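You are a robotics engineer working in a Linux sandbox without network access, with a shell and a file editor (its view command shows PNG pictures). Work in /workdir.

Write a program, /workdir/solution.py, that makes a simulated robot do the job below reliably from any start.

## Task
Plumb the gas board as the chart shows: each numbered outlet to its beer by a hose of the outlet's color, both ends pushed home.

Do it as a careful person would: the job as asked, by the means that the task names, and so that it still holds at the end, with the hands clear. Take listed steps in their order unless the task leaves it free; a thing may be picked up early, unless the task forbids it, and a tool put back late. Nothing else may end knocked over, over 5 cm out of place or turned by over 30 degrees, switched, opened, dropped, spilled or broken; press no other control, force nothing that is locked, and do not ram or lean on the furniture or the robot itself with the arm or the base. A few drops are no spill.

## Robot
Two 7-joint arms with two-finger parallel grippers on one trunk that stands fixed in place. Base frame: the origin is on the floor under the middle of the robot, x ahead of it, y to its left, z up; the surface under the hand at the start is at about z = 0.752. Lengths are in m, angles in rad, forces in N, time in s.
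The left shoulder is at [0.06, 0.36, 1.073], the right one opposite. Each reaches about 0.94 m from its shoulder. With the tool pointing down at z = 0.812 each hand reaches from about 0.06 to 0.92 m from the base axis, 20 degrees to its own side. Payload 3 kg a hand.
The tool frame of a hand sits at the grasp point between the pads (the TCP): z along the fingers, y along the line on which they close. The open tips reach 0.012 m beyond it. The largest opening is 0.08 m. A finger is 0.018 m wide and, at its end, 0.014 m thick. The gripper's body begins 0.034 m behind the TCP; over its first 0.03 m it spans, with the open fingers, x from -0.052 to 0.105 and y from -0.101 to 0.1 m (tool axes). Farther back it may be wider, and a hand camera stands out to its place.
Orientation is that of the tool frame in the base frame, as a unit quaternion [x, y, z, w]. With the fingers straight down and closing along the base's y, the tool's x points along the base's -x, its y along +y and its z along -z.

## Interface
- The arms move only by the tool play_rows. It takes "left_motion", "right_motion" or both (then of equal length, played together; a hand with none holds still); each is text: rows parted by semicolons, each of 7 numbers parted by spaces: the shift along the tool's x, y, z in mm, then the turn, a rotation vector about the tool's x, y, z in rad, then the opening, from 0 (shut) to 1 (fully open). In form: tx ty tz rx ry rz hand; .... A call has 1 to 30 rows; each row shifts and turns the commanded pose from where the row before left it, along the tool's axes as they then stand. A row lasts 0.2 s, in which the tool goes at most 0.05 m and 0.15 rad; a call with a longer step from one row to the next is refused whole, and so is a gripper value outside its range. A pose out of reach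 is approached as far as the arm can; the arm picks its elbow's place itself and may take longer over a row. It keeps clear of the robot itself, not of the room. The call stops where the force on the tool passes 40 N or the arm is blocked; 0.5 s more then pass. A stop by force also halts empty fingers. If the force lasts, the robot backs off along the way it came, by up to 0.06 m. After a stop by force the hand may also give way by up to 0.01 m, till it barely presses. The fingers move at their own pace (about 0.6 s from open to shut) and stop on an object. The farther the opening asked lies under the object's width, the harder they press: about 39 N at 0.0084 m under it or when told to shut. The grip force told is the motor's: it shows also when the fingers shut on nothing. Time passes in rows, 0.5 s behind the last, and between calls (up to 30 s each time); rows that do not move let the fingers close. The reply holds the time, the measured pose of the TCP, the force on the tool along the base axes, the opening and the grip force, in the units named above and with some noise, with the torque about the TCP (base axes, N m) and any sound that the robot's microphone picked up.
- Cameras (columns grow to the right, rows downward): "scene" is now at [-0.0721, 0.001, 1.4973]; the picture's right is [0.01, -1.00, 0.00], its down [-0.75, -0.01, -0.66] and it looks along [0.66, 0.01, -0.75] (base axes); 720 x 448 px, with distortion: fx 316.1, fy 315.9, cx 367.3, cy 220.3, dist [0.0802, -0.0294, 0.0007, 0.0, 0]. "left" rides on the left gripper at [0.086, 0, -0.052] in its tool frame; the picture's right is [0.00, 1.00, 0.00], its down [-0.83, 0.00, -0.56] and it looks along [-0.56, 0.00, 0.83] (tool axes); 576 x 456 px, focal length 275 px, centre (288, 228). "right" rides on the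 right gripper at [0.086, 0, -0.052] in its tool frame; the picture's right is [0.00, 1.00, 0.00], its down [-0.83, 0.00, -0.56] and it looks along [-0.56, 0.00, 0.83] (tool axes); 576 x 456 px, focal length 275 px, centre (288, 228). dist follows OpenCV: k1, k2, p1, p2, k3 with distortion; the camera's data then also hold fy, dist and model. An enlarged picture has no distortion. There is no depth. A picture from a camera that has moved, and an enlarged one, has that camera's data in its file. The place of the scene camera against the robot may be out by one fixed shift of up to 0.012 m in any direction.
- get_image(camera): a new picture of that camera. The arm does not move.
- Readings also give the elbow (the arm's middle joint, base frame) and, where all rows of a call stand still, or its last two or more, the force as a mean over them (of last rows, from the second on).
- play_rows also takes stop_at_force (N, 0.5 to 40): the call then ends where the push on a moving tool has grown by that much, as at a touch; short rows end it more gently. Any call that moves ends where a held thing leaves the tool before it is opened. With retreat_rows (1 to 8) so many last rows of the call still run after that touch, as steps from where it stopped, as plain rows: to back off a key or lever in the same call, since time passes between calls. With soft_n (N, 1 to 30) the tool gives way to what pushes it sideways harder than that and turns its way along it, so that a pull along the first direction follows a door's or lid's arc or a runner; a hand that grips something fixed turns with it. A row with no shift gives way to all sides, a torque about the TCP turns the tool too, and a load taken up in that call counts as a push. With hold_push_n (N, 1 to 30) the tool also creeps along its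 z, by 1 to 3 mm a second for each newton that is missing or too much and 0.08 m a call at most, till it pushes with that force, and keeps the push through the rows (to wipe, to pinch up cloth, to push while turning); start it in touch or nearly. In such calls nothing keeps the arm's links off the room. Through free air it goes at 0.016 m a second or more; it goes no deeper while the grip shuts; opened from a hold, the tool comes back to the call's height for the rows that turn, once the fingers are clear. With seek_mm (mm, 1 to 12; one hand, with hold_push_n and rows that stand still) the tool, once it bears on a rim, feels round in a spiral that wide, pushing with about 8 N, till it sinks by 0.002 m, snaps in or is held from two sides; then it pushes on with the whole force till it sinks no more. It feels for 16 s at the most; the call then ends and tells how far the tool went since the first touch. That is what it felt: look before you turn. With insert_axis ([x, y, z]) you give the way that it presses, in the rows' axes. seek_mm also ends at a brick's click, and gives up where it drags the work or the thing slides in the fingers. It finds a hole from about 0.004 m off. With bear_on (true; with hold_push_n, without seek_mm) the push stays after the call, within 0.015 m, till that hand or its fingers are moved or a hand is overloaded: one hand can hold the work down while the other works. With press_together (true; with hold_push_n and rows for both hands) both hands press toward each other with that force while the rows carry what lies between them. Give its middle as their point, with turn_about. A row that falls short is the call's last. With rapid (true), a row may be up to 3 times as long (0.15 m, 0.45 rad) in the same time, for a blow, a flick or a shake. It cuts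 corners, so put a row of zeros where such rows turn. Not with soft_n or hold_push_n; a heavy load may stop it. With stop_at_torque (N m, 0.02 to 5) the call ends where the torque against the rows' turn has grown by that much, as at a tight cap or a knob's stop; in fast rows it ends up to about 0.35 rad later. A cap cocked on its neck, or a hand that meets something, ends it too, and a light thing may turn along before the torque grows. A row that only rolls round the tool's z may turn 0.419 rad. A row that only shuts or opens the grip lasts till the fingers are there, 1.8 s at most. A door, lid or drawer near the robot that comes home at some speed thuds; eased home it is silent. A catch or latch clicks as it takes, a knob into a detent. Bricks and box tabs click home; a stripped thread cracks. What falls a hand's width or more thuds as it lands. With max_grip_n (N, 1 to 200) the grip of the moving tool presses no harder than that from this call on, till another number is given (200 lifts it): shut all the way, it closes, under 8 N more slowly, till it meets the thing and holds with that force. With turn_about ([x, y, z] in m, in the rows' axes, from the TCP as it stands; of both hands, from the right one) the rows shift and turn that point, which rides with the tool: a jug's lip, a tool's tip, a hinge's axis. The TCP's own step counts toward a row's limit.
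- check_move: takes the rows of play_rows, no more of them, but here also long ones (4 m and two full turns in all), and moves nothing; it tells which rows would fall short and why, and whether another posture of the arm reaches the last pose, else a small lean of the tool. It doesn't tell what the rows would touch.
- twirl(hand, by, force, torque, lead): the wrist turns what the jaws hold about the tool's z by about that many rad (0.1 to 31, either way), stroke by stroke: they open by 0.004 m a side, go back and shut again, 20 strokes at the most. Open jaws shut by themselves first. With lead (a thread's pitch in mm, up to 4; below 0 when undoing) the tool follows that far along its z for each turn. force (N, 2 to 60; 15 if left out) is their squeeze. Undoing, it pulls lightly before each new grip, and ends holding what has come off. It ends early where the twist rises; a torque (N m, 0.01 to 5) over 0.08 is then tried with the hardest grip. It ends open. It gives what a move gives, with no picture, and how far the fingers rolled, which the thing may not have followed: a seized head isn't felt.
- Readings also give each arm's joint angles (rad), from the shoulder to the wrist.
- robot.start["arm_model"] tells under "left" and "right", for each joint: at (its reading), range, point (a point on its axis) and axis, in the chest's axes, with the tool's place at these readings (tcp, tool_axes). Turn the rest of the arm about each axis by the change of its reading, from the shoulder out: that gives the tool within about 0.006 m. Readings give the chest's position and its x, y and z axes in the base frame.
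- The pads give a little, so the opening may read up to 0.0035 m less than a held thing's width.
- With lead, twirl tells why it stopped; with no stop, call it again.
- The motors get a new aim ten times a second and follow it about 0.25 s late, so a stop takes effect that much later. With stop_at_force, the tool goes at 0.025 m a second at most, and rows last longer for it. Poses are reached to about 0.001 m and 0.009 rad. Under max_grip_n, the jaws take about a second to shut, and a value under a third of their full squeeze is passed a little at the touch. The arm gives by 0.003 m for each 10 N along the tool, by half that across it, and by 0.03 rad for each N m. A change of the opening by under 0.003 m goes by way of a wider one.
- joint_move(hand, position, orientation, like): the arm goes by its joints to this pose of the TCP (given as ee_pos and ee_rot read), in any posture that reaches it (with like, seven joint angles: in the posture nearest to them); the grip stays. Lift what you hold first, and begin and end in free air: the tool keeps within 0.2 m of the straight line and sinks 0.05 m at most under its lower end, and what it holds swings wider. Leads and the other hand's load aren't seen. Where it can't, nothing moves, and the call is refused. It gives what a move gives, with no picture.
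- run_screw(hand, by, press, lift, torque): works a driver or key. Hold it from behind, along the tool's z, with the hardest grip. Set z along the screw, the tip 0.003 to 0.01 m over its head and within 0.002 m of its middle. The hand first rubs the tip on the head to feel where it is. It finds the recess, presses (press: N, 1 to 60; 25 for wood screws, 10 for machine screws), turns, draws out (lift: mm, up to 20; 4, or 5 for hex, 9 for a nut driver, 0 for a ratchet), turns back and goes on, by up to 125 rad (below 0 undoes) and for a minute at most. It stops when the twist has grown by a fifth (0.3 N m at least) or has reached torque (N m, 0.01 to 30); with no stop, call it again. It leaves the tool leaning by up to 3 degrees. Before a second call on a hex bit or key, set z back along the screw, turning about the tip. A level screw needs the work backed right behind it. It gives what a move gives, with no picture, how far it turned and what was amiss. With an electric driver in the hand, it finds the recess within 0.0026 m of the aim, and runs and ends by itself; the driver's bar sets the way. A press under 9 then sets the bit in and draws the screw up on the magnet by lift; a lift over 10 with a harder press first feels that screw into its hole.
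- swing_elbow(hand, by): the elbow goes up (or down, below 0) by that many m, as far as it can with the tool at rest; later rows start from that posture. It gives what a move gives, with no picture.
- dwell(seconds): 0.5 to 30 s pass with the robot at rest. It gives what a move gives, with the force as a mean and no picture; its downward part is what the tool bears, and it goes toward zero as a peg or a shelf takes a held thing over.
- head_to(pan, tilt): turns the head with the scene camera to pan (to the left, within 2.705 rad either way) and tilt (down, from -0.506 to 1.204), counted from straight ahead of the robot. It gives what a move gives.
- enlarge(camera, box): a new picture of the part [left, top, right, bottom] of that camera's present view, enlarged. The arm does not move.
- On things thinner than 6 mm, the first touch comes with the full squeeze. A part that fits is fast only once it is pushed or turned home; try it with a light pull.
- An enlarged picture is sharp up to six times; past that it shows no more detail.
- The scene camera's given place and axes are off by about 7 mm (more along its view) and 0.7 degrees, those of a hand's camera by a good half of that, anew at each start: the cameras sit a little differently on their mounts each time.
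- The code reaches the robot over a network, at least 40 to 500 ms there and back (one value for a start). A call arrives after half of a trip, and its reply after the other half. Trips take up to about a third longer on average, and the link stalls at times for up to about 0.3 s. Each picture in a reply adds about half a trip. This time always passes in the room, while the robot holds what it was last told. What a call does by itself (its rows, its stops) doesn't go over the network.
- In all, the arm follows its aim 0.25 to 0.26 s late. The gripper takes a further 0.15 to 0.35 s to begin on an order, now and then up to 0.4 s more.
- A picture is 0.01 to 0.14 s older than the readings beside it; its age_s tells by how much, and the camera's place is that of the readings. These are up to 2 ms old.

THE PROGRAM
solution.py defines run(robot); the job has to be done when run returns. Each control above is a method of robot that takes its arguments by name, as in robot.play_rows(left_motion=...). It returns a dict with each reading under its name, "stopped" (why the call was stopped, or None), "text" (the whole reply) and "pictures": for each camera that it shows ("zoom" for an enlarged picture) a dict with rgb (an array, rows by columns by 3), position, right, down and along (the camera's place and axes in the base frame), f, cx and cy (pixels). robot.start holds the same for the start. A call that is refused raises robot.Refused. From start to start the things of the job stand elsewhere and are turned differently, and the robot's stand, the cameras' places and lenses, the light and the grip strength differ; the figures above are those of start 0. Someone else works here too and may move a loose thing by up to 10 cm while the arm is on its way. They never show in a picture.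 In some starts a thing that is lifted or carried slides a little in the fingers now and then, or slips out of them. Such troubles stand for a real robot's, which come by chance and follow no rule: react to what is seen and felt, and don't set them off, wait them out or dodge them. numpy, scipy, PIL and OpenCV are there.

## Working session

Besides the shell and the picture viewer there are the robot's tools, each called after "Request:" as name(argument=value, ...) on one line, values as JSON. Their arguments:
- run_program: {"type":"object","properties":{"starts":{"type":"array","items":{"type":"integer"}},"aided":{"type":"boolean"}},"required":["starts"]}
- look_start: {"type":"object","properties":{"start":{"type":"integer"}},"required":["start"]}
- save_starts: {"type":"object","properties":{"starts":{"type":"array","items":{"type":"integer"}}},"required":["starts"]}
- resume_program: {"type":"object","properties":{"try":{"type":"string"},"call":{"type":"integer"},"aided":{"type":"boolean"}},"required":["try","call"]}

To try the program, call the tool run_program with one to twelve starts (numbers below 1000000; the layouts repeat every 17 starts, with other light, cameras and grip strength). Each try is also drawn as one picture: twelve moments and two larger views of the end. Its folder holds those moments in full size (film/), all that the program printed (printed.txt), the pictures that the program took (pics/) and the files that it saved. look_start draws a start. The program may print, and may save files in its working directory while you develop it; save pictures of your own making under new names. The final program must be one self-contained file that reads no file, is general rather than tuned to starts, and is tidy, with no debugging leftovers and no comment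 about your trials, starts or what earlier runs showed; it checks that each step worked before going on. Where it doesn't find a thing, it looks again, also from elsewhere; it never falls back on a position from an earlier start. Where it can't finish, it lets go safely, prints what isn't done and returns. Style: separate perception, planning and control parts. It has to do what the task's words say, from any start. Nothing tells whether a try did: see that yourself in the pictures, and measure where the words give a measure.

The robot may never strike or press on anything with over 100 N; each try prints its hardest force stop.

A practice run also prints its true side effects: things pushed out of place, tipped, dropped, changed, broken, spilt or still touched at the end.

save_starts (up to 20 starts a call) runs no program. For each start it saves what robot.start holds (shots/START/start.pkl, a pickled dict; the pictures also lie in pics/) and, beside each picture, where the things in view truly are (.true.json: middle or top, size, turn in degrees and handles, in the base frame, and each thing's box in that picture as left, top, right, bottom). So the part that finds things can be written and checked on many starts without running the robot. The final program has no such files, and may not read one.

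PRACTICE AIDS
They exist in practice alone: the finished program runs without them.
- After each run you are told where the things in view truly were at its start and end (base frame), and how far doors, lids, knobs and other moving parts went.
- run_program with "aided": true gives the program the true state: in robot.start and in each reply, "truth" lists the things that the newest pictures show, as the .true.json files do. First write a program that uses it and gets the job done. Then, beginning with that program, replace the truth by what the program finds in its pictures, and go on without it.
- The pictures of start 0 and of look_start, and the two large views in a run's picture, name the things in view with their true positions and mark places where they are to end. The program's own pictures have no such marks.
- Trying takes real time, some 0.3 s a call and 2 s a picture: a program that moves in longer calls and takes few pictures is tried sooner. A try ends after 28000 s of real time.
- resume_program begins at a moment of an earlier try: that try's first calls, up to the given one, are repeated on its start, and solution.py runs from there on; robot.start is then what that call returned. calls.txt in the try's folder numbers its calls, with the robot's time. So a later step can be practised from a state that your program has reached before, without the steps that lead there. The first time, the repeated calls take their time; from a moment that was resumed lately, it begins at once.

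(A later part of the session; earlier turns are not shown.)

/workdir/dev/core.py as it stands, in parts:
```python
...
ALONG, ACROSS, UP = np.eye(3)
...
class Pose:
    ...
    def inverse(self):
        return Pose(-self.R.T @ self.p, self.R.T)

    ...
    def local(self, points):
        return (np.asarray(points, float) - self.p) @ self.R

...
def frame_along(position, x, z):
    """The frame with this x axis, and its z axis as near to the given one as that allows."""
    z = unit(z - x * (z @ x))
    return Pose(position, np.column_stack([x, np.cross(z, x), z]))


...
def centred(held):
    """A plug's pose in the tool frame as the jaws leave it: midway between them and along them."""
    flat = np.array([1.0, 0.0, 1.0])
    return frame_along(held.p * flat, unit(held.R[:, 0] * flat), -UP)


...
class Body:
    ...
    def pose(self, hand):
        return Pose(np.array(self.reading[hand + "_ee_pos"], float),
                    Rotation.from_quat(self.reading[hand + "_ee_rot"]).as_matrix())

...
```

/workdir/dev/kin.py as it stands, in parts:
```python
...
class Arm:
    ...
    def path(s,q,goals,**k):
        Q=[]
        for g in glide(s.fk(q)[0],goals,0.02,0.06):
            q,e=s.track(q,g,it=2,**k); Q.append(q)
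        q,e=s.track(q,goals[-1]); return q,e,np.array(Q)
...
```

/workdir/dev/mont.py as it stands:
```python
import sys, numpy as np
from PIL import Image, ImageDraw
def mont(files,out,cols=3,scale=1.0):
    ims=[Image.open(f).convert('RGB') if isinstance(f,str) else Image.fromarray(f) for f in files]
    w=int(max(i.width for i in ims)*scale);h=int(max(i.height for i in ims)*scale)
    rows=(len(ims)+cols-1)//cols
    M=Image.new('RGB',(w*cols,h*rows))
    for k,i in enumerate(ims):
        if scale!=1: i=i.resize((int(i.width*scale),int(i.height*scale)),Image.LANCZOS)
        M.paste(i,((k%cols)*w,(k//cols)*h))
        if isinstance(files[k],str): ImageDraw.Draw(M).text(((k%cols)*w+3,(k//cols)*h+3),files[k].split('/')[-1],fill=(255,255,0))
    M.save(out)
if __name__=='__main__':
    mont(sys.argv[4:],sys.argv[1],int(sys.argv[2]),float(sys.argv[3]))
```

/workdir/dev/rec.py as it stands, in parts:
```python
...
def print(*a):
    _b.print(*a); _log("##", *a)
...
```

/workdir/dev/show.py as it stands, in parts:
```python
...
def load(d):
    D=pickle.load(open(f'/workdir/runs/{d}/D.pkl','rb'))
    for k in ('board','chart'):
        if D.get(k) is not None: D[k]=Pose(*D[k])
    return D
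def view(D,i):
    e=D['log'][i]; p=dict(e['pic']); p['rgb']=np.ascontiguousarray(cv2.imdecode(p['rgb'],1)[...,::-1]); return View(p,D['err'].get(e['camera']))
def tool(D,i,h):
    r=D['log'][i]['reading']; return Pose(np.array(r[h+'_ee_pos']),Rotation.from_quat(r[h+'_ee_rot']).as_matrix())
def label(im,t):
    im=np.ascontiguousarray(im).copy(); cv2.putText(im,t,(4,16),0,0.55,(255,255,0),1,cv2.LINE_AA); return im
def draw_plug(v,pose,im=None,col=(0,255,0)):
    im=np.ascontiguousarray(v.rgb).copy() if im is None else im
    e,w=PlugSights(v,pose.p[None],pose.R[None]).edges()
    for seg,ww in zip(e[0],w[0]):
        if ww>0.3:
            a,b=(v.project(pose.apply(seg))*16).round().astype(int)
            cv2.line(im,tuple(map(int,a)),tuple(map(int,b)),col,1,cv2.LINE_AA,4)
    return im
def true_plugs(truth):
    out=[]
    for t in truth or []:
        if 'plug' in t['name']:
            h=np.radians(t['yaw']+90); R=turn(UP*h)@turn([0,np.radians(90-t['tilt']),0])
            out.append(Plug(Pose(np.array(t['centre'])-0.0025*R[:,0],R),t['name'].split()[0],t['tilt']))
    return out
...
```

```bash
cd /workdir; cat dev/p8_job.py dev/rec.py dev/show.py
```

```text
# ----------------------------------------------------------------------------------------------
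# The job
# ----------------------------------------------------------------------------------------------

class Job:
    """Does one step at a time, chosen by what the hands hold and which plugs are home."""

    SETBACKS_PER_HOSE = 12

    def __init__(self, robot):
        self.body = Body(robot)
        self.plan = None
        self.lines = []
        self.line = None             # the line being made
        self.held = {}               # by hand: the plug in the tool frame, or None for any other hold
        self.failed = []             # places where picking failed

    def run(self):
        try:
            self.get_bearings()
            setbacks = 0
            while self.open_lines() and setbacks < self.SETBACKS_PER_HOSE:
                left_to_do = len(self.open_lines())
                try:
                    self.next_step()
                except Setback as setback:
                    print("Setback:", setback)
                    setbacks += 1
                if len(self.open_lines()) < left_to_do:
                    setbacks = 0
        except Setback as setback:
            print("Can't go on:", setback)
        self.finish()

    def open_lines(self):
        return [line for line in self.lines if len(line.seated) < 2]

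    # Getting to know the board

    def get_bearings(self):
        """Find the board and the chart, calibrate the cameras, and read the chart."""
        body = self.body
        body.move({hand: [PARKED[hand]] for hand in HANDS})
        for pan, tilt in ((0, 0.75), (0.2, 0.9), (-0.2, 0.9), (0, 0.6)):
            for hand in HANDS:
                body.park(hand)
            body.turn_head(pan, tilt)
            try:
                board = self.locate_board()
                view = body.look_closely(board.apply(corners((0.2,), (-0.36, 0.36), (-0.02, 0.38))))
                chart = find_chart(view, board)
                self.lines = chart and read_chart(view, chart, self.look_at_board(board), board) or []
                if not self.lines:
                    raise Setback("the chart can't be read")
                self.plan = Planner(body.arms, board, chart)
                return
            except Setback as setback:
                print("Setback:", setback)
        raise Setback("the board and its chart weren't made out")

    def look_at_board(self, board):
        return self.body.look_closely(board.apply(corners((-0.16, 0.16), (-0.2, 0.2), (0.05,))))

    def locate_board(self):
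        """The board's frame, from views of all three cameras; their mount errors come with it."""
        body = self.body
        body.mount_error = {}
        board = find_board(body.look("scene", (120, 60, 600, 360)))
        if board is None:
            raise Setback("the board isn't in view")
        rough, views = {"scene": board}, {"scene": [self.look_at_board(board)]}
        for hand, side in zip(HANDS, SIDE):
            body.move({hand: [looking_at(board.apply([0.06, side * 0.05, BAR_TOP]), 0.36, -side * 0.2)]}, rest=1)
            views[hand] = [body.look(hand)]
            board = rough[hand] = find_board(views[hand][0]) or board
            for y, distance, heading, pitch, roll in ((0.15, 0.20, 0.96, 0.14, 0), (0.12, 0.26, -1.22, 0.26, 0),
                                                      (0.15, 0.20, -1.4, 0.09, -0.44)):
                pose = looking_at(board.apply([0, side * y, BAR_TOP]), distance, side * heading, pitch, side * roll)
                body.move({hand: [pose]}, rest=1)
                views[hand].append(body.look(hand))
            body.park(hand)
        board, errors, agreeing = calibrate(views, rough)
        if agreeing["scene"] < 8 or min(agreeing[hand] for hand in HANDS) < 14:
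            raise Setback("the cameras don't agree on the board's place")
        body.mount_error = errors
        body.overview = body.look("scene")
        return board

    # One hose

    def next_step(self):
        for hand in [hand for hand in self.held if self.body.opening(hand) < 0.002]:
            print(f"The hose slipped out of the {hand} hand.")
            del self.held[hand]
        hands = sorted(self.held, key=lambda hand: -self.body.pose(hand).p[2])
        unfit = [hand for hand in hands if not fit_for_pushing(self.held[hand])]
        if not hands:
            self.fetch_hose()
        elif self.line.seated:
            self.plug_in_second(hands[0])
        elif len(hands) == 1:
            self.take_free_plug(other(hands[0]))
        elif unfit:
            self.let_end_hang(unfit[0])
        else:
            self.plug_in_first(hands[0])

    def check_holds(self):
        if any(self.body.opening(hand) < 0.002 for hand in self.held):
            raise Setback("a hand has lost its hold")

    def measure_hold(self, hand):
        """See how the plug sits between the fingers."""
        if self.held[hand] is not None:
            view = self.body.look(hand, (188, 270, 388, 430))
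            self.held[hand] = held_plug(view, self.body.pose(hand), self.line.colour, self.held[hand])

    def find_grasp(self):
        """Look over the table beside the board for a hose that is still needed."""
        body, plan = self.body, self.plan
        for hand in HANDS:
            body.park(hand)
        printed = [plan.chart.apply(corners(*CHART_PANEL)), plan.board.apply(corners(*BOARD_PARTS["outlet bar"]))]
        colours = {line.colour for line in self.open_lines()}
        found = []
        for side in SIDE:
            view = body.look_closely(plan.table.apply(corners((-0.24, 0.28), (side * 0.18, side * 0.52), (0,))))
            ys = sorted((side * 0.15, side * 0.62))
            found.append(survey(view.without(*printed), plan.table, (-0.26, ys[0]), (0.32, ys[1])))
        spots = [spot for spots, _ in found for spot in spots if spot.colour in colours]
        litter = np.vstack([litter for _, litter in found])
        grasp = plan.choose_grasp(spots, litter, {hand: body.posture(hand) for hand in HANDS}, self.failed)
        if grasp is None:
            raise Setback("no hose that is needed lies where it can be taken")
        return grasp

    def fetch_hose(self):
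        """Take a hose from the table and lift it till it hangs free."""
        body, grasp = self.body, self.find_grasp()
        hand, spot, way = grasp.hand, grasp.spot, self.plan.picking_way(grasp)
        body.grip[hand] = grasp.opening
        body.set_out(hand, way)
        views = []
        for pose in way[1:3]:
            body.move({hand: [pose]}, rest=1)
            views.append(body.look(hand))
        self.failed.append(spot.pose.p)
        place = refit_spot(views, spot)
        if place is None or gap(place, spot.pose)[0] > 0.008:
            raise Setback("the hose isn't where it was seen")
        lowest = self.plan.table.p[2] + (BODY_FLAT if spot.on_plug else TUBE_RADIUS)
        if place.p[2] < lowest + 0.0015:
            place = Pose(np.append(place.p[:2], lowest), turn(UP * heading_of(place.R[:, 0])))
        tool = grasp.tool(place)
        body.settle(hand, tool.shifted(UP * 0.022))
        if not body.try_move({hand: [tool.shifted(UP * 0.004)]}, stride=0.003, stop_at_force=5):
            raise Setback("the fingers met something on their way down")
        body.try_move({hand: [tool]}, stride=0.001, stop_at_force=4)
        body.set_grip(hand, 0)
        if not 0.002 < body.opening(hand) < 0.02:
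            body.set_grip(hand, grasp.opening)
            raise Setback("the fingers didn't close on the hose")
        self.failed.pop()
        self.line = next(line for line in self.open_lines() if line.colour == spot.colour)
        on_plug = spot.on_plug and body.opening(hand) > 0.012
        self.held[hand] = centred(body.pose(hand).inverse() @ place) if on_plug else None
        body.move({hand: way[4:]}, stride=0.025)

    def take_free_plug(self, hand):
        """Hold the hose up with the other hand, and take the plug that hangs down with this one."""
        body, plan, holder, colour = self.body, self.plan, other(hand), self.line.colour
        self.measure_hold(holder)
        if gap(body.pose(hand), PARKED[hand])[0] > 0.02:
            body.step(hand, -0.12 * body.pose(hand).R[:, 2])
        hold = self.held[holder] if fit_for_pushing(self.held[holder]) else None
        showing, near = plan.showing(holder, hold)
        entry = plan.entry(holder, self.line, hold or IDEAL_HOLD)
        body.set_out(holder, [showing, *(frame @ (hold or IDEAL_HOLD).inverse()
                                         for frame in plan.hovering(entry) + [entry])])
        self.check_holds()

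        way = plan.facing_way(hand, near)
        onward = plan.waiting(hand, entry) + plan.hovering(plan.entry(hand, self.line, IDEAL_HOLD))[1:]
        body.grip[hand] = 0.06
        body.set_out(hand, way + [frame @ IDEAL_HOLD.inverse() for frame in onward])
        views = []
        for pose in way[1:3]:
            body.move({hand: [pose]}, rest=1)
            views.append(body.look(hand))
        self.check_holds()
        plugs = hanging_plugs(views, colour, near, plan.approach(hand))
        if not plugs:
            raise Setback("no plug is seen to hang from the hose")

        def tool_at(plug):
            return frame_along(plug.pose.p, plug.pose.R[:, 0], plan.approach(hand)).nudged(-IDEAL_HOLD.p)

        plug = min(plugs, key=lambda plug: plug.pose.p[2])
        body.grip[hand] = 0.04
        body.move({hand: [tool_at(plug).nudged(-UP * back) for back in (0.09, 0.045)]}, rest=1)
        plug = fit_plug([views[-1], body.look(hand)], colour, plug.pose, spread_of(np.eye(3) * 0.002, 0.3, 0.1, 0.1))
        if plug.score < 0.6:
            raise Setback("the hanging plug has moved")
        body.settle(hand, tool_at(plug))
        body.set_grip(hand, 0)
        self.held[hand] = IDEAL_HOLD
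        self.measure_hold(hand)
        if holder in self.held and body.opening(holder) > 0.002 and not fit_for_pushing(self.held[hand]):
            del self.held[hand]
            body.set_grip(hand, 0.04)
            raise Setback("the hanging plug wasn't taken well")
        self.measure_hold(holder)

    def let_end_hang(self, hand):
        """Give up a hand's poor hold, well aside of the other hand, so that it can take hold anew."""
        body = self.body
        here, there = body.pose(hand), body.pose(other(hand))
        reach = 0.85 * np.linalg.norm(here.p - there.p)
        if here.p[2] > there.p[2] + 0.09:
            aside = there.p + reach * (0.5 * UP - 0.87 * self.plan.approach(hand))
            body.move({hand: [Pose(aside, here.R)]})
        del self.held[hand]
        body.set_grip(hand, 0.06)
        body.step(hand, 0.06 * UP - 0.08 * self.plan.approach(hand))
        body.park(hand)

    def plug_in_first(self, hand):
        """Bring both plugs down to the board, and push this hand's home."""
        plan, second = self.plan, other(hand)
        entry = plan.entry(hand, self.line, self.held[hand])
        self.body.move({hand: [frame @ self.held[hand].inverse() for frame in plan.hovering(entry)],
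                        second: [frame @ self.held[second].inverse() for frame in plan.waiting(second, entry)]})
        self.check_holds()
        self.measure_hold(second)
        if not fit_for_pushing(self.held[second]):
            raise Setback("the second plug has slid in the fingers")
        self.plug_in(hand, entry)

    def plug_in_second(self, hand):
        entry = self.plan.entry(hand, self.line, self.held[hand])
        self.body.move({hand: [frame @ self.held[hand].inverse() for frame in self.plan.hovering(entry)[1:]]})
        self.plug_in(hand, entry)

    def plug_in(self, hand, entry):
        """From just above the mouth: push the plug home, try it with a pull, and let go."""
        body = self.body
        self.check_holds()
        self.measure_hold(hand)
        if not fit_for_pushing(self.held[hand]):
            raise Setback("the plug has slid in the fingers")
        grip, axis = self.held[hand].inverse(), entry.R[:, 0]
        body.move({hand: [entry.nudged(-ALONG * 0.008) @ grip]}, stride=0.01)
        body.settle(hand, entry.nudged(-ALONG * 0.004) @ grip)
        self.check_holds()
        if not body.push_home(hand, axis, 0.004 + SOCKET_DEPTH):
            body.step(hand, -axis * 0.025, stride=0.004, stop_at_force=12)
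            raise Setback("the plug didn't latch")
        self.line.seated.add(HANDS.index(hand))
        del self.held[hand]
        body.set_grip(hand, 0.027)
        clear = body.pose(hand).nudged(-UP * 0.035)
        body.move({hand: [clear, clear.shifted([-0.05, side_of(hand) * 0.08, 0.16])]})
        body.park(hand)

    # The end

    def finish(self):
        for hand in HANDS:
            self.body.set_grip(hand, 0.04)
            self.body.park(hand)
        self.look_at_board(self.plan.board)
        for line in self.open_lines():
            print(f"Not done: outlet {line.number} has {len(line.seated)} of its two plugs home.")
        if self.lines and not self.open_lines():
            print("All lines are plumbed as the chart shows.")


def run(robot):
    Job(robot).run()


# ---- development recorder (not part of the final program) ----
import pickle as _pickle, sys as _sys, time as _time, builtins as _b
np.set_printoptions(precision=4, suppress=True, linewidth=220)
_LOG = None
def _log(*a):
    _b.print(*a, file=_LOG, flush=True)
def print(*a):
    _b.print(*a); _log("##", *a)
def _where():
    f, names = _sys._getframe(2), []
    while f:
        if f.f_code.co_name not in ("run", "call", "play", "try_move", "next_step", "_run", "w", "f") and f.f_globals is globals():
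            names.append(f.f_code.co_name)
        f = f.f_back
    return "/".join(names[::-1])
class _Rec:
    def __init__(s, r): s.r = r; s.start = r.start; s.Refused = r.Refused; s.log = []; s.last = r.start; s.truth = None
    def __getattr__(s, n):
        def f(**k):
            tag = _where()
            try: r = getattr(s.r, n)(**k)
            except s.Refused as e:
                _log("   REFUSED", tag, n, e); raise
            s.n = s.__dict__.get("n", 0) + 1
            if n in ("get_image", "enlarge"):
                p = dict(list(r["pictures"].values())[0]); p["rgb"] = cv2.imencode(".jpg", np.ascontiguousarray(p["rgb"][..., ::-1]), [1, 97, cv2.IMWRITE_JPEG_SAMPLING_FACTOR, cv2.IMWRITE_JPEG_SAMPLING_FACTOR_444])[1]
                s.log.append(dict(tag=tag, camera=k["camera"], pic=p, truth=r.get("truth"), call=s.n, reading={a: b for a, b in s.last.items() if a[:4] in ("left", "righ", "cloc")})); s.truth = r.get("truth")
                _log(f"{s.n:4d}         {tag} picture {len(s.log) - 1} {k['camera']}")
            elif "clock" in r:
                s.last = r; t = f"{s.n:4d} [{r['clock']:5.1f}] {tag}"
                for h in HANDS:
                    if h + "_motion" in k or k.get("hand") == h:
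                        t += f" | {h[0]} {np.round(r[h + '_ee_pos'], 3)} F{np.round(r.get(h + '_mean force', r[h + '_contact_force']), 1)} q{np.round(r[h + '_joint angles'], 1)}"
                t += f" op {r['left_opening'] * 1000:.1f} {r['right_opening'] * 1000:.1f} {r.get('heard', '')}"
                if r.get("stopped"): t += " STOP " + r["stopped"][:100]
                t += "".join(" REACH " + l[:160] for l in r["text"].split("\n") if "reach" in l or "short" in l)
                _log(t)
            return r
        return f
def _spy(name, show):
    g = globals()[name]
    def w(*a, **k):
        t = _time.time(); r = g(*a, **k); _log(f"       {name} {_time.time() - t:.1f}s", show(r, *a)); return r
    globals()[name] = w
def _err(p):
    T = [t for t in (_REC.truth or []) if "plug" in t["name"]]
    if not T: return ""
    c = p.apply([0.0025, 0, 0]); t = min(T, key=lambda t: np.linalg.norm(c - t["centre"]))
    return f"err {np.round(1000 * (c - t['centre']), 1)} tilt {np.degrees(np.arccos(-p.R[2, 0])):.0f}/{t['tilt']}"
_spy("calibrate", lambda r, *a: (r[0].p, r[2]))
_spy("find_chart", lambda r, *a: r and (r.p, heading_of(r.R[:, 1]) - np.pi / 2))
_spy("read_chart", lambda r, *a: r and [(tuple(map(int, l.sockets)), l.colour) for l in r])
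_spy("survey", lambda r, *a: ([(s.colour[0], np.round(s.pose.p[:2], 3).tolist(), int(s.uncovered)) for s in r[0] if s.on_plug], len(r[0])))
_spy("refit_spot", lambda r, v, s: (s.on_plug, r and (r.p - s.pose.p, r.R[:, 0], _err(r))))
_spy("hanging_plugs", lambda r, v, c, n, a: [(round(p.score, 2), p.pose.p - n, p.pose.R[:, 0], _err(p.pose)) for p in r])
_spy("held_plug", lambda r, v, t, c, e: r and (np.round(r.p * 1000, 1), round(float(np.degrees(np.arcsin(r.R[2, 0]))), 1), "was", np.round(e.p * 1000, 1), _err(t @ r)))
_run = run
def run(robot):
    global _LOG, _REC
    _LOG = open("log.txt", "w"); _REC = _Rec(robot); job = Job(_REC); t = _time.time()
    try: job.run()
    finally:
        _log("real time", _time.time() - t); pl = job.plan
        _pickle.dump(dict(log=_REC.log, err=job.body.mount_error, board=pl and (pl.board.p, pl.board.R), chart=pl and (pl.chart.p, pl.chart.R)), open("D.pkl", "wb"))
import sys,pickle; sys.path.insert(0,'/workdir/dev')
from core import *
from mont import mont
np.set_printoptions(precision=4,suppress=True,linewidth=220)
def load(d):
    D=pickle.load(open(f'/workdir/runs/{d}/D.pkl','rb'))
    for k in ('board','chart'):
        if D.get(k) is not None: D[k]=Pose(*D[k])
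    return D
def view(D,i):
    e=D['log'][i]; p=dict(e['pic']); p['rgb']=np.ascontiguousarray(cv2.imdecode(p['rgb'],1)[...,::-1]); return View(p,D['err'].get(e['camera']))
def tool(D,i,h):
    r=D['log'][i]['reading']; return Pose(np.array(r[h+'_ee_pos']),Rotation.from_quat(r[h+'_ee_rot']).as_matrix())
def label(im,t):
    im=np.ascontiguousarray(im).copy(); cv2.putText(im,t,(4,16),0,0.55,(255,255,0),1,cv2.LINE_AA); return im
def draw_plug(v,pose,im=None,col=(0,255,0)):
    im=np.ascontiguousarray(v.rgb).copy() if im is None else im
    e,w=PlugSights(v,pose.p[None],pose.R[None]).edges()
    for seg,ww in zip(e[0],w[0]):
        if ww>0.3:
            a,b=(v.project(pose.apply(seg))*16).round().astype(int)
            cv2.line(im,tuple(map(int,a)),tuple(map(int,b)),col,1,cv2.LINE_AA,4)
    return im
def true_plugs(truth):
    out=[]
    for t in truth or []:
        if 'plug' in t['name']:
            h=np.radians(t['yaw']+90); R=turn(UP*h)@turn([0,np.radians(90-t['tilt']),0])
            out.append(Plug(Pose(np.array(t['centre'])-0.0025*R[:,0],R),t['name'].split()[0],t['tilt']))
    return out
if __name__=='__main__':
    D=load(sys.argv[1]); L=D['log']
    if len(sys.argv)==2:
        print([(i,e['tag'],e['camera']) for i,e in enumerate(L)])
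    else:
        idx=[int(a) for a in sys.argv[4:]]
        mont([label(view(D,i).rgb,f"{i} {L[i]['tag'][:30]} {L[i]['camera']}") for i in idx],'/workdir/tmp/m.png',int(sys.argv[2]),float(sys.argv[3]))
```

```bash
cd /workdir; grep -E "##|held_plug|hanging_plugs|refit_spot|picture" runs/010_start2/log.txt | awk '/picture/{p=p" "$4; next}{print p": "$0; p=""}' | cut -c1-230 | head -80
```

```text
 0 1 2 3 4 5 6 7 8 9 10 11 12 13 14 15 16 17:        refit_spot 0.2s (True, (array([-0.0009, -0.0021,  0.0007]), array([ 0.0242, -0.9997, -0.0076]), 'err [-1.  -1.2  0.3] tilt 90/90'))
 18:        held_plug 0.1s (array([0.1, 0. , 8.3]), 11.0, 'was', array([ 0.7, -0. ,  7.5]), 'err [-0.3 -0.3 -1.4] tilt 90/92')
 19 20:        hanging_plugs 1.6s [(0.81, array([ 0.0012, -0.0549, -0.0038]), array([-0.4453, -0.1684, -0.8794]), 'err [-0.9  0.7  0.8] tilt 28/31')]
 21 22:        held_plug 0.2s (array([1.1, 0. , 1.1]), 1.6, 'was', array([2., 0., 0.]), 'err [0.6 2.4 1.3] tilt 30/31')
 23:        held_plug 0.3s (array([-1.7,  0. ,  6.7]), 15.6, 'was', array([0.1, 0. , 8.3]), 'err [ 1.4  0.1 -1. ] tilt 86/95')
 24:        held_plug 0.2s (array([0.3, 0. , 0.9]), 2.8, 'was', array([1.1, 0. , 1.1]), 'err [-0.1  3.  -0.1] tilt 63/66')
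 25:        held_plug 0.1s (array([-0.3,  0. ,  6.7]), 8.2, 'was', array([-1.7,  0. ,  6.7]), 'err [ 0.5 -0.2 -0.6] tilt 98/100')
 26:        held_plug 0.2s (array([1.4, 0. , 0.8]), 1.2, 'was', array([0.3, 0. , 0.9]), 'err [ 0.6  1.  -0.6] tilt 92/93')
 27 28 29 30:        refit_spot 0.2s (True, (array([ 0.0009, -0.0008, -0.0006]), array([ 0.3341,  0.9424, -0.0184]), 'err [-0.5 -0.2 -1.1] tilt 89/90'))
 31:        held_plug 0.1s (array([-3.6, -0. , 10.2]), 15.7, 'was', array([0.5, 0. , 7.6]), 'err [-0.9 -3.2 -3.9] tilt 86/90')
 32 33:        hanging_plugs 1.4s []
: ## Setback: no plug is seen to hang from the hose
 34:        held_plug 0.2s (array([-2.4,  0. ,  9.9]), 12.5, 'was', array([-3.6, -0. , 10.2]), 'err [ 3.  -0.1 -2.8] tilt 78/79')
 35 36:        hanging_plugs 1.1s []
: ## Setback: no plug is seen to hang from the hose
 37:        held_plug 0.3s (array([0.1, 0. , 6.4]), 24.8, 'was', array([-2.4,  0. ,  9.9]), 'err [0.9 0.3 0.3] tilt 78/91')
 38 39:        hanging_plugs 1.5s [(0.85, array([-0.0035,  0.0577, -0.0244]), array([-0.4456,  0.246 , -0.8608]), 'err [ 1.2 -0.6 -0.8] tilt 31/31')]
 40 41:        held_plug 0.1s (array([0.6, 0. , 0.2]), 2.6, 'was', array([2., 0., 0.]), 'err [ 0.4 -2.   0.3] tilt 29/30')
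 42:        held_plug 0.2s (array([-0.3,  0. ,  8.5]), 16.1, 'was', array([0.1, 0. , 6.4]), 'err [ 0.1  0.1 -1.1] tilt 99/103')
 43:        held_plug 0.1s (array([-0.3,  0. ,  0.2]), 3.1, 'was', array([0.6, 0. , 0.2]), 'err [-0.  -2.3 -0.6] tilt 64/67')
 44:        held_plug 0.1s (array([-1.3,  0. ,  7.9]), 15.5, 'was', array([-0.3,  0. ,  8.5]), 'err [ 0.4  0.9 -1.5] tilt 90/94')
 45:        held_plug 0.2s (array([-0.2,  0. ,  1. ]), 3.2, 'was', array([-0.3,  0. ,  0.2]), 'err [ 0.5 -1.  -1.8] tilt 90/92')
 46 47 48 49:        refit_spot 0.1s (True, (array([ 0.0008, -0.001 , -0.0008]), array([0.1768, 0.9842, 0.0068]), 'err [-169.8 -201.4  -35.2] tilt 90/89'))
 50:        held_plug 0.2s (array([-6.7, -0. , 15.1]), -0.4, 'was', array([ 0.8, -0. ,  6.9]), 'err [-172.9 -204.8  293. ] tilt 102/89')
 51 52:        hanging_plugs 1.5s []
: ## Setback: no plug is seen to hang from the hose
 53:        held_plug 0.2s (array([-8.2,  0. , 11.5]), 13.5, 'was', array([-6.7, -0. , 15.1]), 'err [-91.4  63.4 396.3] tilt 77/89')
 54 55:        hanging_plugs 1.4s [(0.66, array([0.0021, 0.0024, 0.17  ]), array([-0.9772, -0.079 , -0.197 ]), 'err [-102.5   66.5  399.3] tilt 79/89')]
 56: ## Setback: the hanging plug has moved
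 57:        held_plug 0.2s (array([-3.6,  0. ,  9.4]), 17.6, 'was', array([-8.2,  0. , 11.5]), 'err [-96.4  57.5 399.1] tilt 72/89')
 58 59:        hanging_plugs 1.3s []
: ## Setback: no plug is seen to hang from the hose
 60:        held_plug 0.2s (array([-0.9,  0. ,  8.1]), 9.6, 'was', array([-3.6,  0. ,  9.4]), 'err [-101.8   63.9  401.3] tilt 80/89')
 61 62:        hanging_plugs 1.6s [(0.92, array([0.0018, 0.0544, 0.0042]), array([-0.4611,  0.1369, -0.8768]), 'err [-33.5 118.8 226.8] tilt 29/89')]
 63 64:        held_plug 0.2s (array([0.1, 0. , 0.1]), 2.1, 'was', array([2., 0., 0.]), 'err [-32.9 117.2 229. ] tilt 28/89')
 65:        held_plug 0.3s (array([0.7, 0. , 5.4]), 20.1, 'was', array([-0.9,  0. ,  8.1]), 'err [-106.    64.1  412.8] tilt 80/89')
 66:        held_plug 0.1s (array([ 1.4,  0. , -0.5]), 1.1, 'was', array([0.1, 0. , 0.1]), 'err [ -0.1  -9.  102.5] tilt 66/90')
 67:        held_plug 0.2s (array([-2. ,  0. ,  8.1]), 17.2, 'was', array([0.7, 0. , 5.4]), 'err [42.9 24.5 21.7] tilt 93/89')
 68:        held_plug 0.3s (array([1. , 0. , 0.3]), 1.7, 'was', array([ 1.4,  0. , -0.5]), 'err [-132.8  -26.3   25.4] tilt 89/90')
 69 70 71 72:        refit_spot 0.2s (True, (array([-0.0005, -0.0016,  0.0012]), array([-0.0305, -0.9995,  0.0059]), 'err [-0.5 -0.9  0.8] tilt 90/90'))
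 73:        held_plug 0.1s (array([-3.3,  0. ,  8. ]), 25.2, 'was', array([-1.3,  0. ,  7.7]), 'err [ 0.2  1.2 -2.4] tilt 86/90')
 74 75:        hanging_plugs 0.9s [(0.72, array([-0.0026, -0.0541, -0.001 ]), array([-0.4565, -0.1783, -0.8717]), 'err [-0.7  0.5  0.6] tilt 29/31')]
 76 77:        held_plug 0.2s (array([ 4. ,  0. , -2.5]), -2.0, 'was', array([2., 0., 0.]), 'err [ 0.2 -0.2 -0.1] tilt 31/31')
 78:        held_plug 0.2s (array([-8.5,  0. , 10.4]), 33.7, 'was', array([-3.3,  0. ,  8. ]), 'err [ 4.6 -0.1 -6.3] tilt 81/93')
 79:        held_plug 0.2s (array([ 1.7,  0. , -0.9]), 0.8, 'was', array([ 4. ,  0. , -2.5]), 'err [1.2 1.9 1.6] tilt 30/31')
 80 81:        hanging_plugs 1.1s [(0.92, array([-0.0071,  0.0475, -0.0035]), array([-0.487 ,  0.1422, -0.8617]), 'err [ 0.5 -1.1 -0.9] tilt 30/30')]
 82 83:        held_plug 0.2s (array([-0.3,  0. ,  1. ]), 3.8, 'was', array([2., 0., 0.]), 'err [ 0.2 -1.8  0.7] tilt 29/30')
 84:        held_plug 0.2s (array([ 4.7,  0. , -2.7]), -1.6, 'was', array([ 1.7,  0. , -0.9]), 'err [-0.3 -0.1  0.4] tilt 92/92')
 85:        held_plug 0.1s (array([-0.4,  0. ,  1.1]), 1.9, 'was', array([-0.3,  0. ,  1. ]), 'err [-0.1 -1.3 -1.5] tilt 67/68')
 86:        held_plug 0.1s (array([ 3. ,  0. , -2.4]), 0.2, 'was', array([ 4.7,  0. , -2.7]), 'err [-0.3  1.4 -0.8] tilt 88/89')
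 87:        held_plug 0.2s (array([0.9, 0. , 0.3]), 1.7, 'was', array([-0.4,  0. ,  1.1]), 'err [-0.   0.5 -0.6] tilt 90/91')
 88 89 90 91:        refit_spot 0.2s (True, (array([-0.0013,  0.0001, -0.0004]), array([-0.4033, -0.9149, -0.0207]), 'err [-0.5  0.3 -0.9] tilt 89/90'))
 92:        held_plug 0.1s (array([0.3, 0. , 8.5]), 10.8, 'was', array([-0.1, -0. ,  7.5]), 'err [-0.5 -0.7 -1.4] tilt 90/91')
 93 94:        hanging_plugs 1.5s [(0.8, array([ 0.0006, -0.0562,  0.0043]), array([-0.4999, -0.1221, -0.8575]), 'err [-0.5  0.6  0.9] tilt 31/31')]
 95 96:        held_plug 0.2s (array([-0.6,  0. ,  1.9]), 2.9, 'was', array([2., 0., 0.]), 'err [1.7 3.6 2.9] tilt 30/31')
 97:        held_plug 0.2s (array([-1.8, -0. ,  6.8]), 22.7, 'was', array([0.3, 0. , 8.5]), 'err [ 2.1 -0.3 -0.3] tilt 78/91')
 98:        held_plug 0.2s (array([ 1.6,  0. , -0. ]), 2.2, 'was', array([-0.6,  0. ,  1.9]), 'err [ 0.3  2.  -0.4] tilt 66/67')
 99:        held_plug 0.1s (array([0.7, 0. , 7.2]), 10.4, 'was', array([-1.8, -0. ,  6.8]), 'err [0.1 0.4 0.1] tilt 102/103')
 100:        held_plug 0.2s (array([0.2, 0. , 0.9]), 2.2, 'was', array([ 1.6,  0. , -0. ]), 'err [-0.5  2.4 -2.3] tilt 90/92')
 101 102 103 104:        refit_spot 0.2s (True, (array([0.0006, 0.0001, 0.0002]), array([ 0.3104,  0.9499, -0.036 ]), 'err [-0.5  0.1 -0.3] tilt 88/90'))
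 105:        held_plug 0.1s (array([-2.1,  0. ,  8.8]), 23.5, 'was', array([-0.6,  0. ,  8.6]), 'err [-1.2 -0.9 -0.8] tilt 88/90')
 106 107:        hanging_plugs 1.4s [(0.77, array([ 0.0024, -0.0566, -0.0014]), array([-0.4727, -0.1351, -0.8708]), 'err [ 1.  -1.9 -0.7] tilt 29/30')]
 108 109:        held_plug 0.2s (array([-1. ,  0. ,  1.2]), 3.4, 'was', array([2., 0., 0.]), 'err [ 1.3 -1.2  2.4] tilt 30/29')
 110:        held_plug 0.2s (array([-2.7,  0. , 10.6]), 24.7, 'was', array([-2.1,  0. ,  8.8]), 'err [ 0.2 -0.2 -2.6] tilt 89/92')
 111:        held_plug 0.1s (array([-0.7,  0. ,  0.8]), 2.1, 'was', array([-1. ,  0. ,  1.2]), 'err [ 0.1 -2.3 -1.6] tilt 66/68')
 112:        held_plug 0.2s (array([-0.7,  0. ,  2.9]), 52.7, 'was', array([-2.7,  0. , 10.6]), 'err [0.3 2.6 3.2] tilt 62/93')
: ## Setback: the plug has slid in the fingers
 113:        held_plug 0.1s (array([-0.4,  0. ,  0.8]), 2.3, 'was', array([-0.7,  0. ,  0.8]), 'err [-0.2 -1.7 -1.5] tilt 66/68')
 114 115:        hanging_plugs 1.9s [(0.78, array([ 0.0041, -0.0585,  0.0169]), array([-0.4382, -0.1453, -0.8871]), 'err [-0.9  2.2  1.5] tilt 27/29')]
 116 117:        held_plug 0.1s (array([-0.4,  0. ,  2.1]), 3.8, 'was', array([2., 0., 0.]), 'err [0.6 2.  2.2] tilt 27/28')
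 118:        held_plug 0.3s (array([-2. ,  0. ,  1.2]), 5.2, 'was', array([-0.4,  0. ,  0.8]), 'err [ 3.  -0.4 -1.8] tilt 87/92')
 119:        held_plug 0.1s (array([-1.3,  0. ,  2.6]), 7.4, 'was', array([-0.4,  0. ,  2.1]), 'err [ 0.1  4.3 -0.6] tilt 61/67')
 120:        held_plug 0.1s (array([-0.7,  0. ,  0.3]), 2.0, 'was', array([-2. ,  0. ,  1.2]), 'err [ 0.2 -1.7 -1.1] tilt 93/95')
 121:        held_plug 0.2s (array([1.1, 0. , 0.6]), 3.1, 'was', array([-1.3,  0. ,  2.6]), 'err [ 0.4  1.  -0.3] tilt 95/96')
 122: ## All lines are plumbed as the chart shows.
```

```bash
cd /workdir; python3 dev/show.py 010_start2 4 0.62 31 34 37 50 53 57 73 78 97 105 110 112
```

```text
(no output)
```

View /workdir/tmp/m.png

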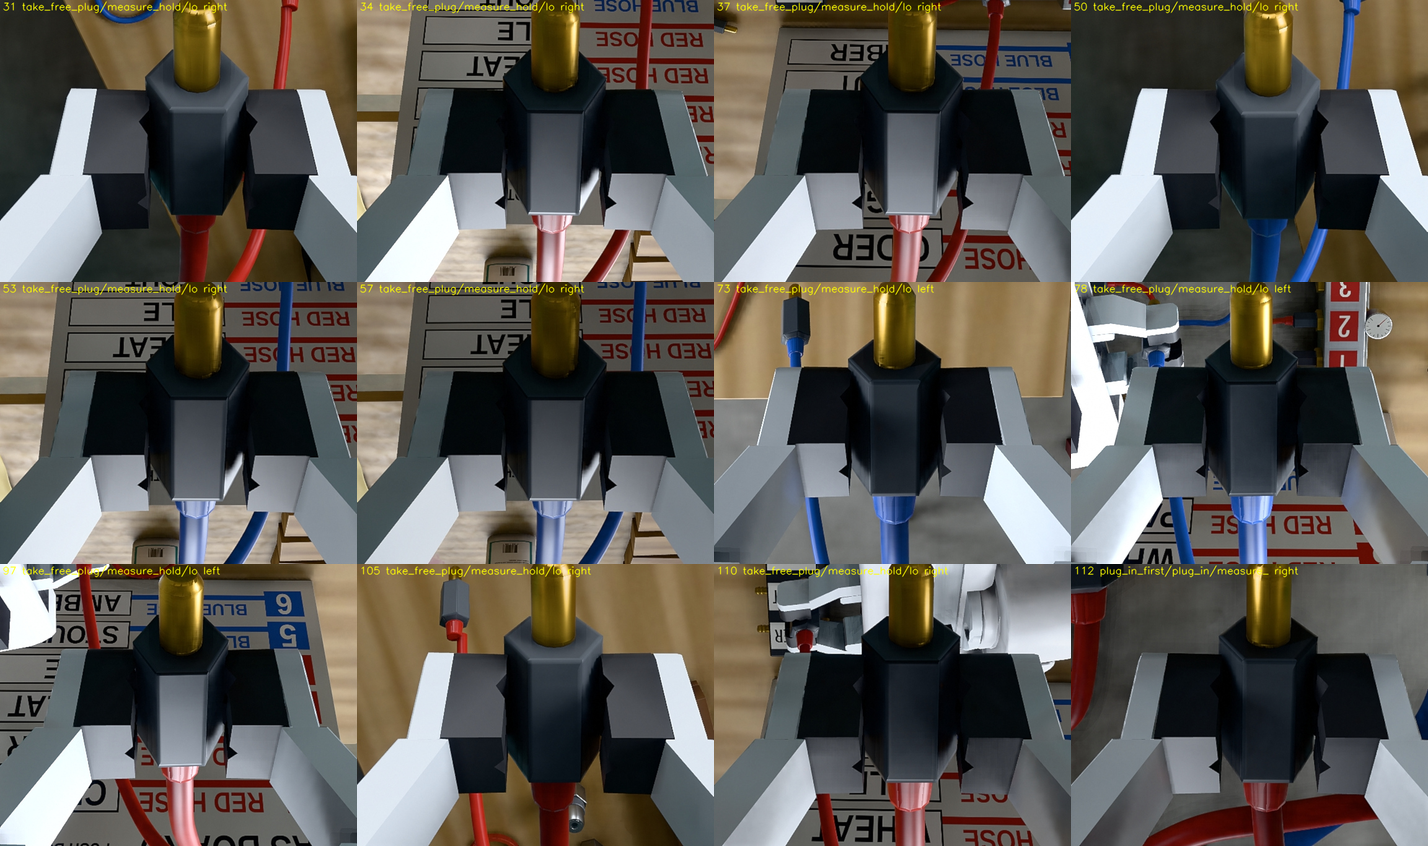

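```bash
cd /workdir; cat > tmp/held_eval.py <<'EOF'
import sys; sys.path.insert(0,'/workdir/dev')
from show import *
def cases(runs):
    out=[]
    for r in runs:
        D=load(r)
        for i,e in enumerate(D['log']):
            if 'measure_hold' in e['tag']:
                h=e['camera']; T=tool(D,i,h); P=true_plugs(e['truth'])
                if not P: continue
                p=min(P,key=lambda p:np.linalg.norm(p.pose.p-T.p))
                if np.linalg.norm(p.pose.p-T.p)>0.03: continue
                out.append((r,D,i,h,T,p))
    return out
if __name__=='__main__':
    C=cases(sys.argv[1:])
    for r,D,i,h,T,p in C:
        q=T.inverse()@p.pose
        print(r,i,h,D['log'][i]['tag'][:28],np.round(q.p*1000,1),np.round(np.degrees(np.arcsin(q.R[[2,1],0])),1), round(D['log'][i]['reading'][h+'_opening']*1000,1))
EOF
python3 tmp/held_eval.py 010_start2 010_start8 | head -90
```

```text
010_start2 18 left take_free_plug/measure_hold/ [ 0.1 -0.3  6.9] [9.1 0.7] 16.7
010_start2 22 right take_free_plug/measure_hold/ [ 3.2  0.7 -0.1] [-20.2 -18.3] 16.1
010_start2 23 left take_free_plug/measure_hold/ [-0.3 -0.1  6.4] [6.4 0.3] 17.0
010_start2 24 right plug_in_first/measure_hold/l [ 3.1 -0.3 -0.3] [0.1 4.7] 16.1
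010_start2 25 left plug_in_first/plug_in/measur [ 0.  -0.4  6.3] [ 5.8 -0.4] 17.0
010_start2 26 right plug_in_second/plug_in/measu [2.5 0.6 0.3] [-0.  -0.3] 16.1
010_start2 31 right take_free_plug/measure_hold/ [ 0.4 -0.1  7.2] [11.6 -0.3] 16.5
010_start2 34 right take_free_plug/measure_hold/ [0.6 0.1 7.2] [11.3 -0.1] 16.5
010_start2 37 right take_free_plug/measure_hold/ [ 0.7 -0.3  7.4] [11.5 -0.1] 16.5
010_start2 41 left take_free_plug/measure_hold/ [ 1.8 -1.2 -0.8] [-17.2  21.9] 16.6
010_start2 42 right take_free_plug/measure_hold/ [ 0.2 -0.1  7.8] [11.7 -0. ] 16.8
010_start2 43 left plug_in_first/measure_hold/l [ 1.6  0.  -1.1] [ 0.4 -0.8] 16.6
010_start2 44 right plug_in_first/plug_in/measur [-0.1  0.3  6.9] [11.8  0.3] 16.8
010_start2 45 left plug_in_second/plug_in/measu [ 0.8 -0.5 -0.7] [ 1.2 -0.4] 16.5
010_start2 73 left take_free_plug/measure_hold/ [-1.4  0.2  6.3] [21.4 -0.5] 16.9
010_start2 77 right take_free_plug/measure_hold/ [ 4.4  1.  -1.5] [-21.5 -18.2] 16.0
010_start2 78 left take_free_plug/measure_hold/ [-1.9  0.1  7.1] [22.1 -0.2] 16.9
010_start2 79 right take_free_plug/measure_hold/ [ 4.3  1.1 -1.5] [-21.5 -18.3] 16.0
010_start2 83 left take_free_plug/measure_hold/ [ 0.9 -0.6  0.4] [-21.3  17.2] 16.0
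010_start2 84 right take_free_plug/measure_hold/ [ 4.4  0.1 -2.4] [-1.3  0.1] 16.0
010_start2 85 left plug_in_first/measure_hold/l [ 0.2  0.3 -0.8] [ 0.6 -5. ] 16.0
010_start2 86 right plug_in_first/plug_in/measur [ 4.4 -0.4 -3.3] [-0.5  0.7] 16.0
010_start2 87 left plug_in_second/plug_in/measu [ 0.4  0.  -0.2] [0.8 0.2] 15.9
010_start2 92 left take_free_plug/measure_hold/ [-0.2 -0.2  7. ] [10.3  1. ] 16.9
010_start2 96 right take_free_plug/measure_hold/ [ 3.5  0.7 -0.2] [-20.7 -15.5] 15.8
010_start2 97 left take_free_plug/measure_hold/ [0.1 0.3 7.4] [ 9.7 -0.3] 16.9
010_start2 98 right plug_in_first/measure_hold/l [ 3.2  0.  -1.1] [1.1 6.6] 15.8
010_start2 99 left plug_in_first/plug_in/measur [ 0.2 -0.1  7.1] [ 9.7 -0.1] 16.7
010_start2 100 right plug_in_second/plug_in/measu [ 2.8 -0.5 -1.2] [ 0.4 -0.3] 15.7
010_start2 105 right take_free_plug/measure_hold/ [-0.7  0.9  8.6] [21.8 -0.4] 16.9
010_start2 109 left take_free_plug/measure_hold/ [ 1.7 -0.8 -1.1] [19.1 16.4] 16.1
010_start2 110 right take_free_plug/measure_hold/ [-1.5  0.2  8.4] [21.5 -0.2] 16.8
010_start2 111 left plug_in_first/measure_hold/l [ 5.2  0.1 -3.2] [43.5 -5.7] 16.1
010_start2 112 right plug_in_first/plug_in/measur [-0.5  0.3  8. ] [21.7  0.2] 16.9
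010_start2 113 left take_free_plug/measure_hold/ [ 4.9  0.4 -2.9] [43.6 -5.6] 16.0
010_start2 117 right take_free_plug/measure_hold/ [ 3.2  1.2 -0.5] [ 28.4 -40.3] 14.9
010_start2 118 left take_free_plug/measure_hold/ [ 6.   0.4 -0.1] [-4.3  0. ] 16.0
010_start2 119 right plug_in_first/measure_hold/l [ 6.7  0.7 -0.9] [ 43.8 -14.3] 15.0
010_start2 120 left plug_in_first/plug_in/measur [ 6.  -0.3 -0.1] [-10.2   2.1] 16.0
010_start2 121 right plug_in_second/plug_in/measu [7.  0.2 1.1] [-13.6   4.1] 14.9
010_start8 31 right take_free_plug/measure_hold/ [1.9 0.1 8.8] [10.7 -0.9] 16.7
010_start8 35 left take_free_plug/measure_hold/ [ 2.1 -0.5  0.8] [21.  17.7] 16.1
010_start8 36 right take_free_plug/measure_hold/ [1.6 0.  7.8] [ 7.4 -0.2] 16.8
010_start8 37 left plug_in_first/measure_hold/l [ 5.9  0.4 -0.4] [46.8 -5.4] 15.9
010_start8 38 right plug_in_first/plug_in/measur [ 1.4 -0.4  8. ] [7.3 1. ] 16.8
010_start8 39 left plug_in_second/plug_in/measu [ 6.4 -0.4  1.1] [-1.4 -0.1] 15.9
010_start8 44 left take_free_plug/measure_hold/ [ 1.3 -0.   6.5] [11.6  0.4] 17.0
010_start8 48 right take_free_plug/measure_hold/ [ 2.9  0.1 -1.1] [-20.3 -16. ] 15.8
010_start8 49 left take_free_plug/measure_hold/ [ 1.6 -0.4  7.8] [11.5 -0. ] 17.0
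010_start8 50 right plug_in_first/measure_hold/l [ 2.6 -0.1 -1.7] [0.7 6.8] 15.8
010_start8 51 left plug_in_first/plug_in/measur [ 1.3 -0.5  6.4] [11.6 -0.2] 17.0
010_start8 52 right plug_in_second/plug_in/measu [ 3.2 -0.1 -1.6] [0.5 0. ] 15.7
010_start8 57 right take_free_plug/measure_hold/ [1.2 1.  6.9] [11.7  0.2] 17.2
010_start8 61 left take_free_plug/measure_hold/ [ 2.2 -1.3  1.9] [-19.7  16.9] 15.9
010_start8 62 right take_free_plug/measure_hold/ [ 1.4 -0.5  6.6] [9.1 0.1] 17.0
010_start8 63 left plug_in_first/measure_hold/l [2.3 0.  0.7] [ 1.4 -5.6] 15.9
010_start8 64 right plug_in_first/plug_in/measur [ 1.3 -0.2  6.7] [8.9 0.8] 17.0
010_start8 65 left plug_in_second/plug_in/measu [ 2.3 -0.3  1.1] [ 0.6 -0.2] 15.9
010_start8 73 right take_free_plug/measure_hold/ [ 5.3  1.3 -3.2] [ 32.8 -22. ] 16.5
010_start8 74 right take_free_plug/measure_hold/ [ 4.6  0.4 -3.7] [ 32.8 -22. ] 16.5
010_start8 77 right take_free_plug/measure_hold/ [ 9.4 -0.2 -1.3] [-10.5  -0.9] 16.0
010_start8 81 left take_free_plug/measure_hold/ [ 3.4 -1.6 -0.7] [39.1 37.1] 15.2
010_start8 82 right take_free_plug/measure_hold/ [ 9.3 -0.2 -1.9] [-2.7  0.1] 16.0
010_start8 83 left plug_in_first/measure_hold/l [ 6.9 -0.1 -0.5] [42.6  8.6] 15.2
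010_start8 84 right plug_in_first/plug_in/measur [ 8.7  0.3 -3.2] [1.6 0. ] 15.6
010_start8 85 left plug_in_second/plug_in/measu [ 6.6 -0.4  1.4] [-2.7 -0. ] 15.1
010_start8 90 left take_free_plug/measure_hold/ [ 1.1 -0.3  7.3] [ 9.4 -0.2] 17.0
010_start8 94 right take_free_plug/measure_hold/ [ 4.4  0.8 -0.2] [-21.5 -17.4] 16.3
010_start8 95 left take_free_plug/measure_hold/ [0.7 0.4 7.6] [ 9.2 -0.2] 16.8
010_start8 96 right plug_in_first/measure_hold/l [ 4.3 -0.5 -1.4] [-0.2  5.2] 16.1
010_start8 97 left plug_in_first/plug_in/measur [1.1 0.2 7.4] [ 8.7 -0.6] 16.8
010_start8 98 right plug_in_second/plug_in/measu [ 3.7  0.3 -1.1] [-0.2  0.5] 16.1
```

```bash
cd /workdir; cat > tmp/held_eval.py <<'EOF'
import sys; sys.path.insert(0,'/workdir/dev')
from show import *
def true_hold(e,T):
    best=None
    for t in e['truth'] or []:
        if 'plug' not in t['name']: continue
        c=T.local(t['centre'])
        if np.linalg.norm(c)>0.03: continue
        # pitch in the tool's xz plane that gives the true tilt
        ps=np.radians(np.arange(-15,35,0.1)); ax=np.c_[np.cos(ps),0*ps,np.sin(ps)]
        tilt=np.degrees(np.arccos(-(ax@T.R.T)[:,2]))
        k=np.argmin(abs(tilt-t['tilt'])); good=np.ptp(tilt)>35
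        a=ax[k] if good else ALONG
        best=(frame_along(c-0.0025*a,a,-UP),good)
    return best
def cases(runs):
    out=[]
    for r in runs:
        D=load(r)
        for i,e in enumerate(D['log']):
            if 'measure_hold' in e['tag']:
                h=e['camera']; T=tool(D,i,h); q=true_hold(e,T)
                if q: out.append((r,D,i,h,T,*q))
    return out
if __name__=='__main__':
    C=cases(['010_start2','010_start8'])
    ims=[]
    for r,D,i,h,T,q,good in C:
        if good and i in (25,26,44,45,86,87,99,100) and r=='010_start2':
            v=view(D,i); qq=centred(q); im=draw_plug(v,T@qq)
            ims.append(label(im,f"{i} {np.round(q.p*1000,1)} {np.degrees(np.arcsin(q.R[2,0])):.1f}"))
            print(v.f,v.rgb.shape)
    mont(ims,'/workdir/tmp/m.png',4,0.85)
EOF
python3 tmp/held_eval.py
```

```text
783.9 (456, 576, 3)
783.9 (456, 576, 3)
783.9 (456, 576, 3)
783.9 (456, 576, 3)
783.9 (456, 576, 3)
783.9 (456, 576, 3)
783.9 (456, 576, 3)
783.9 (456, 576, 3)
```

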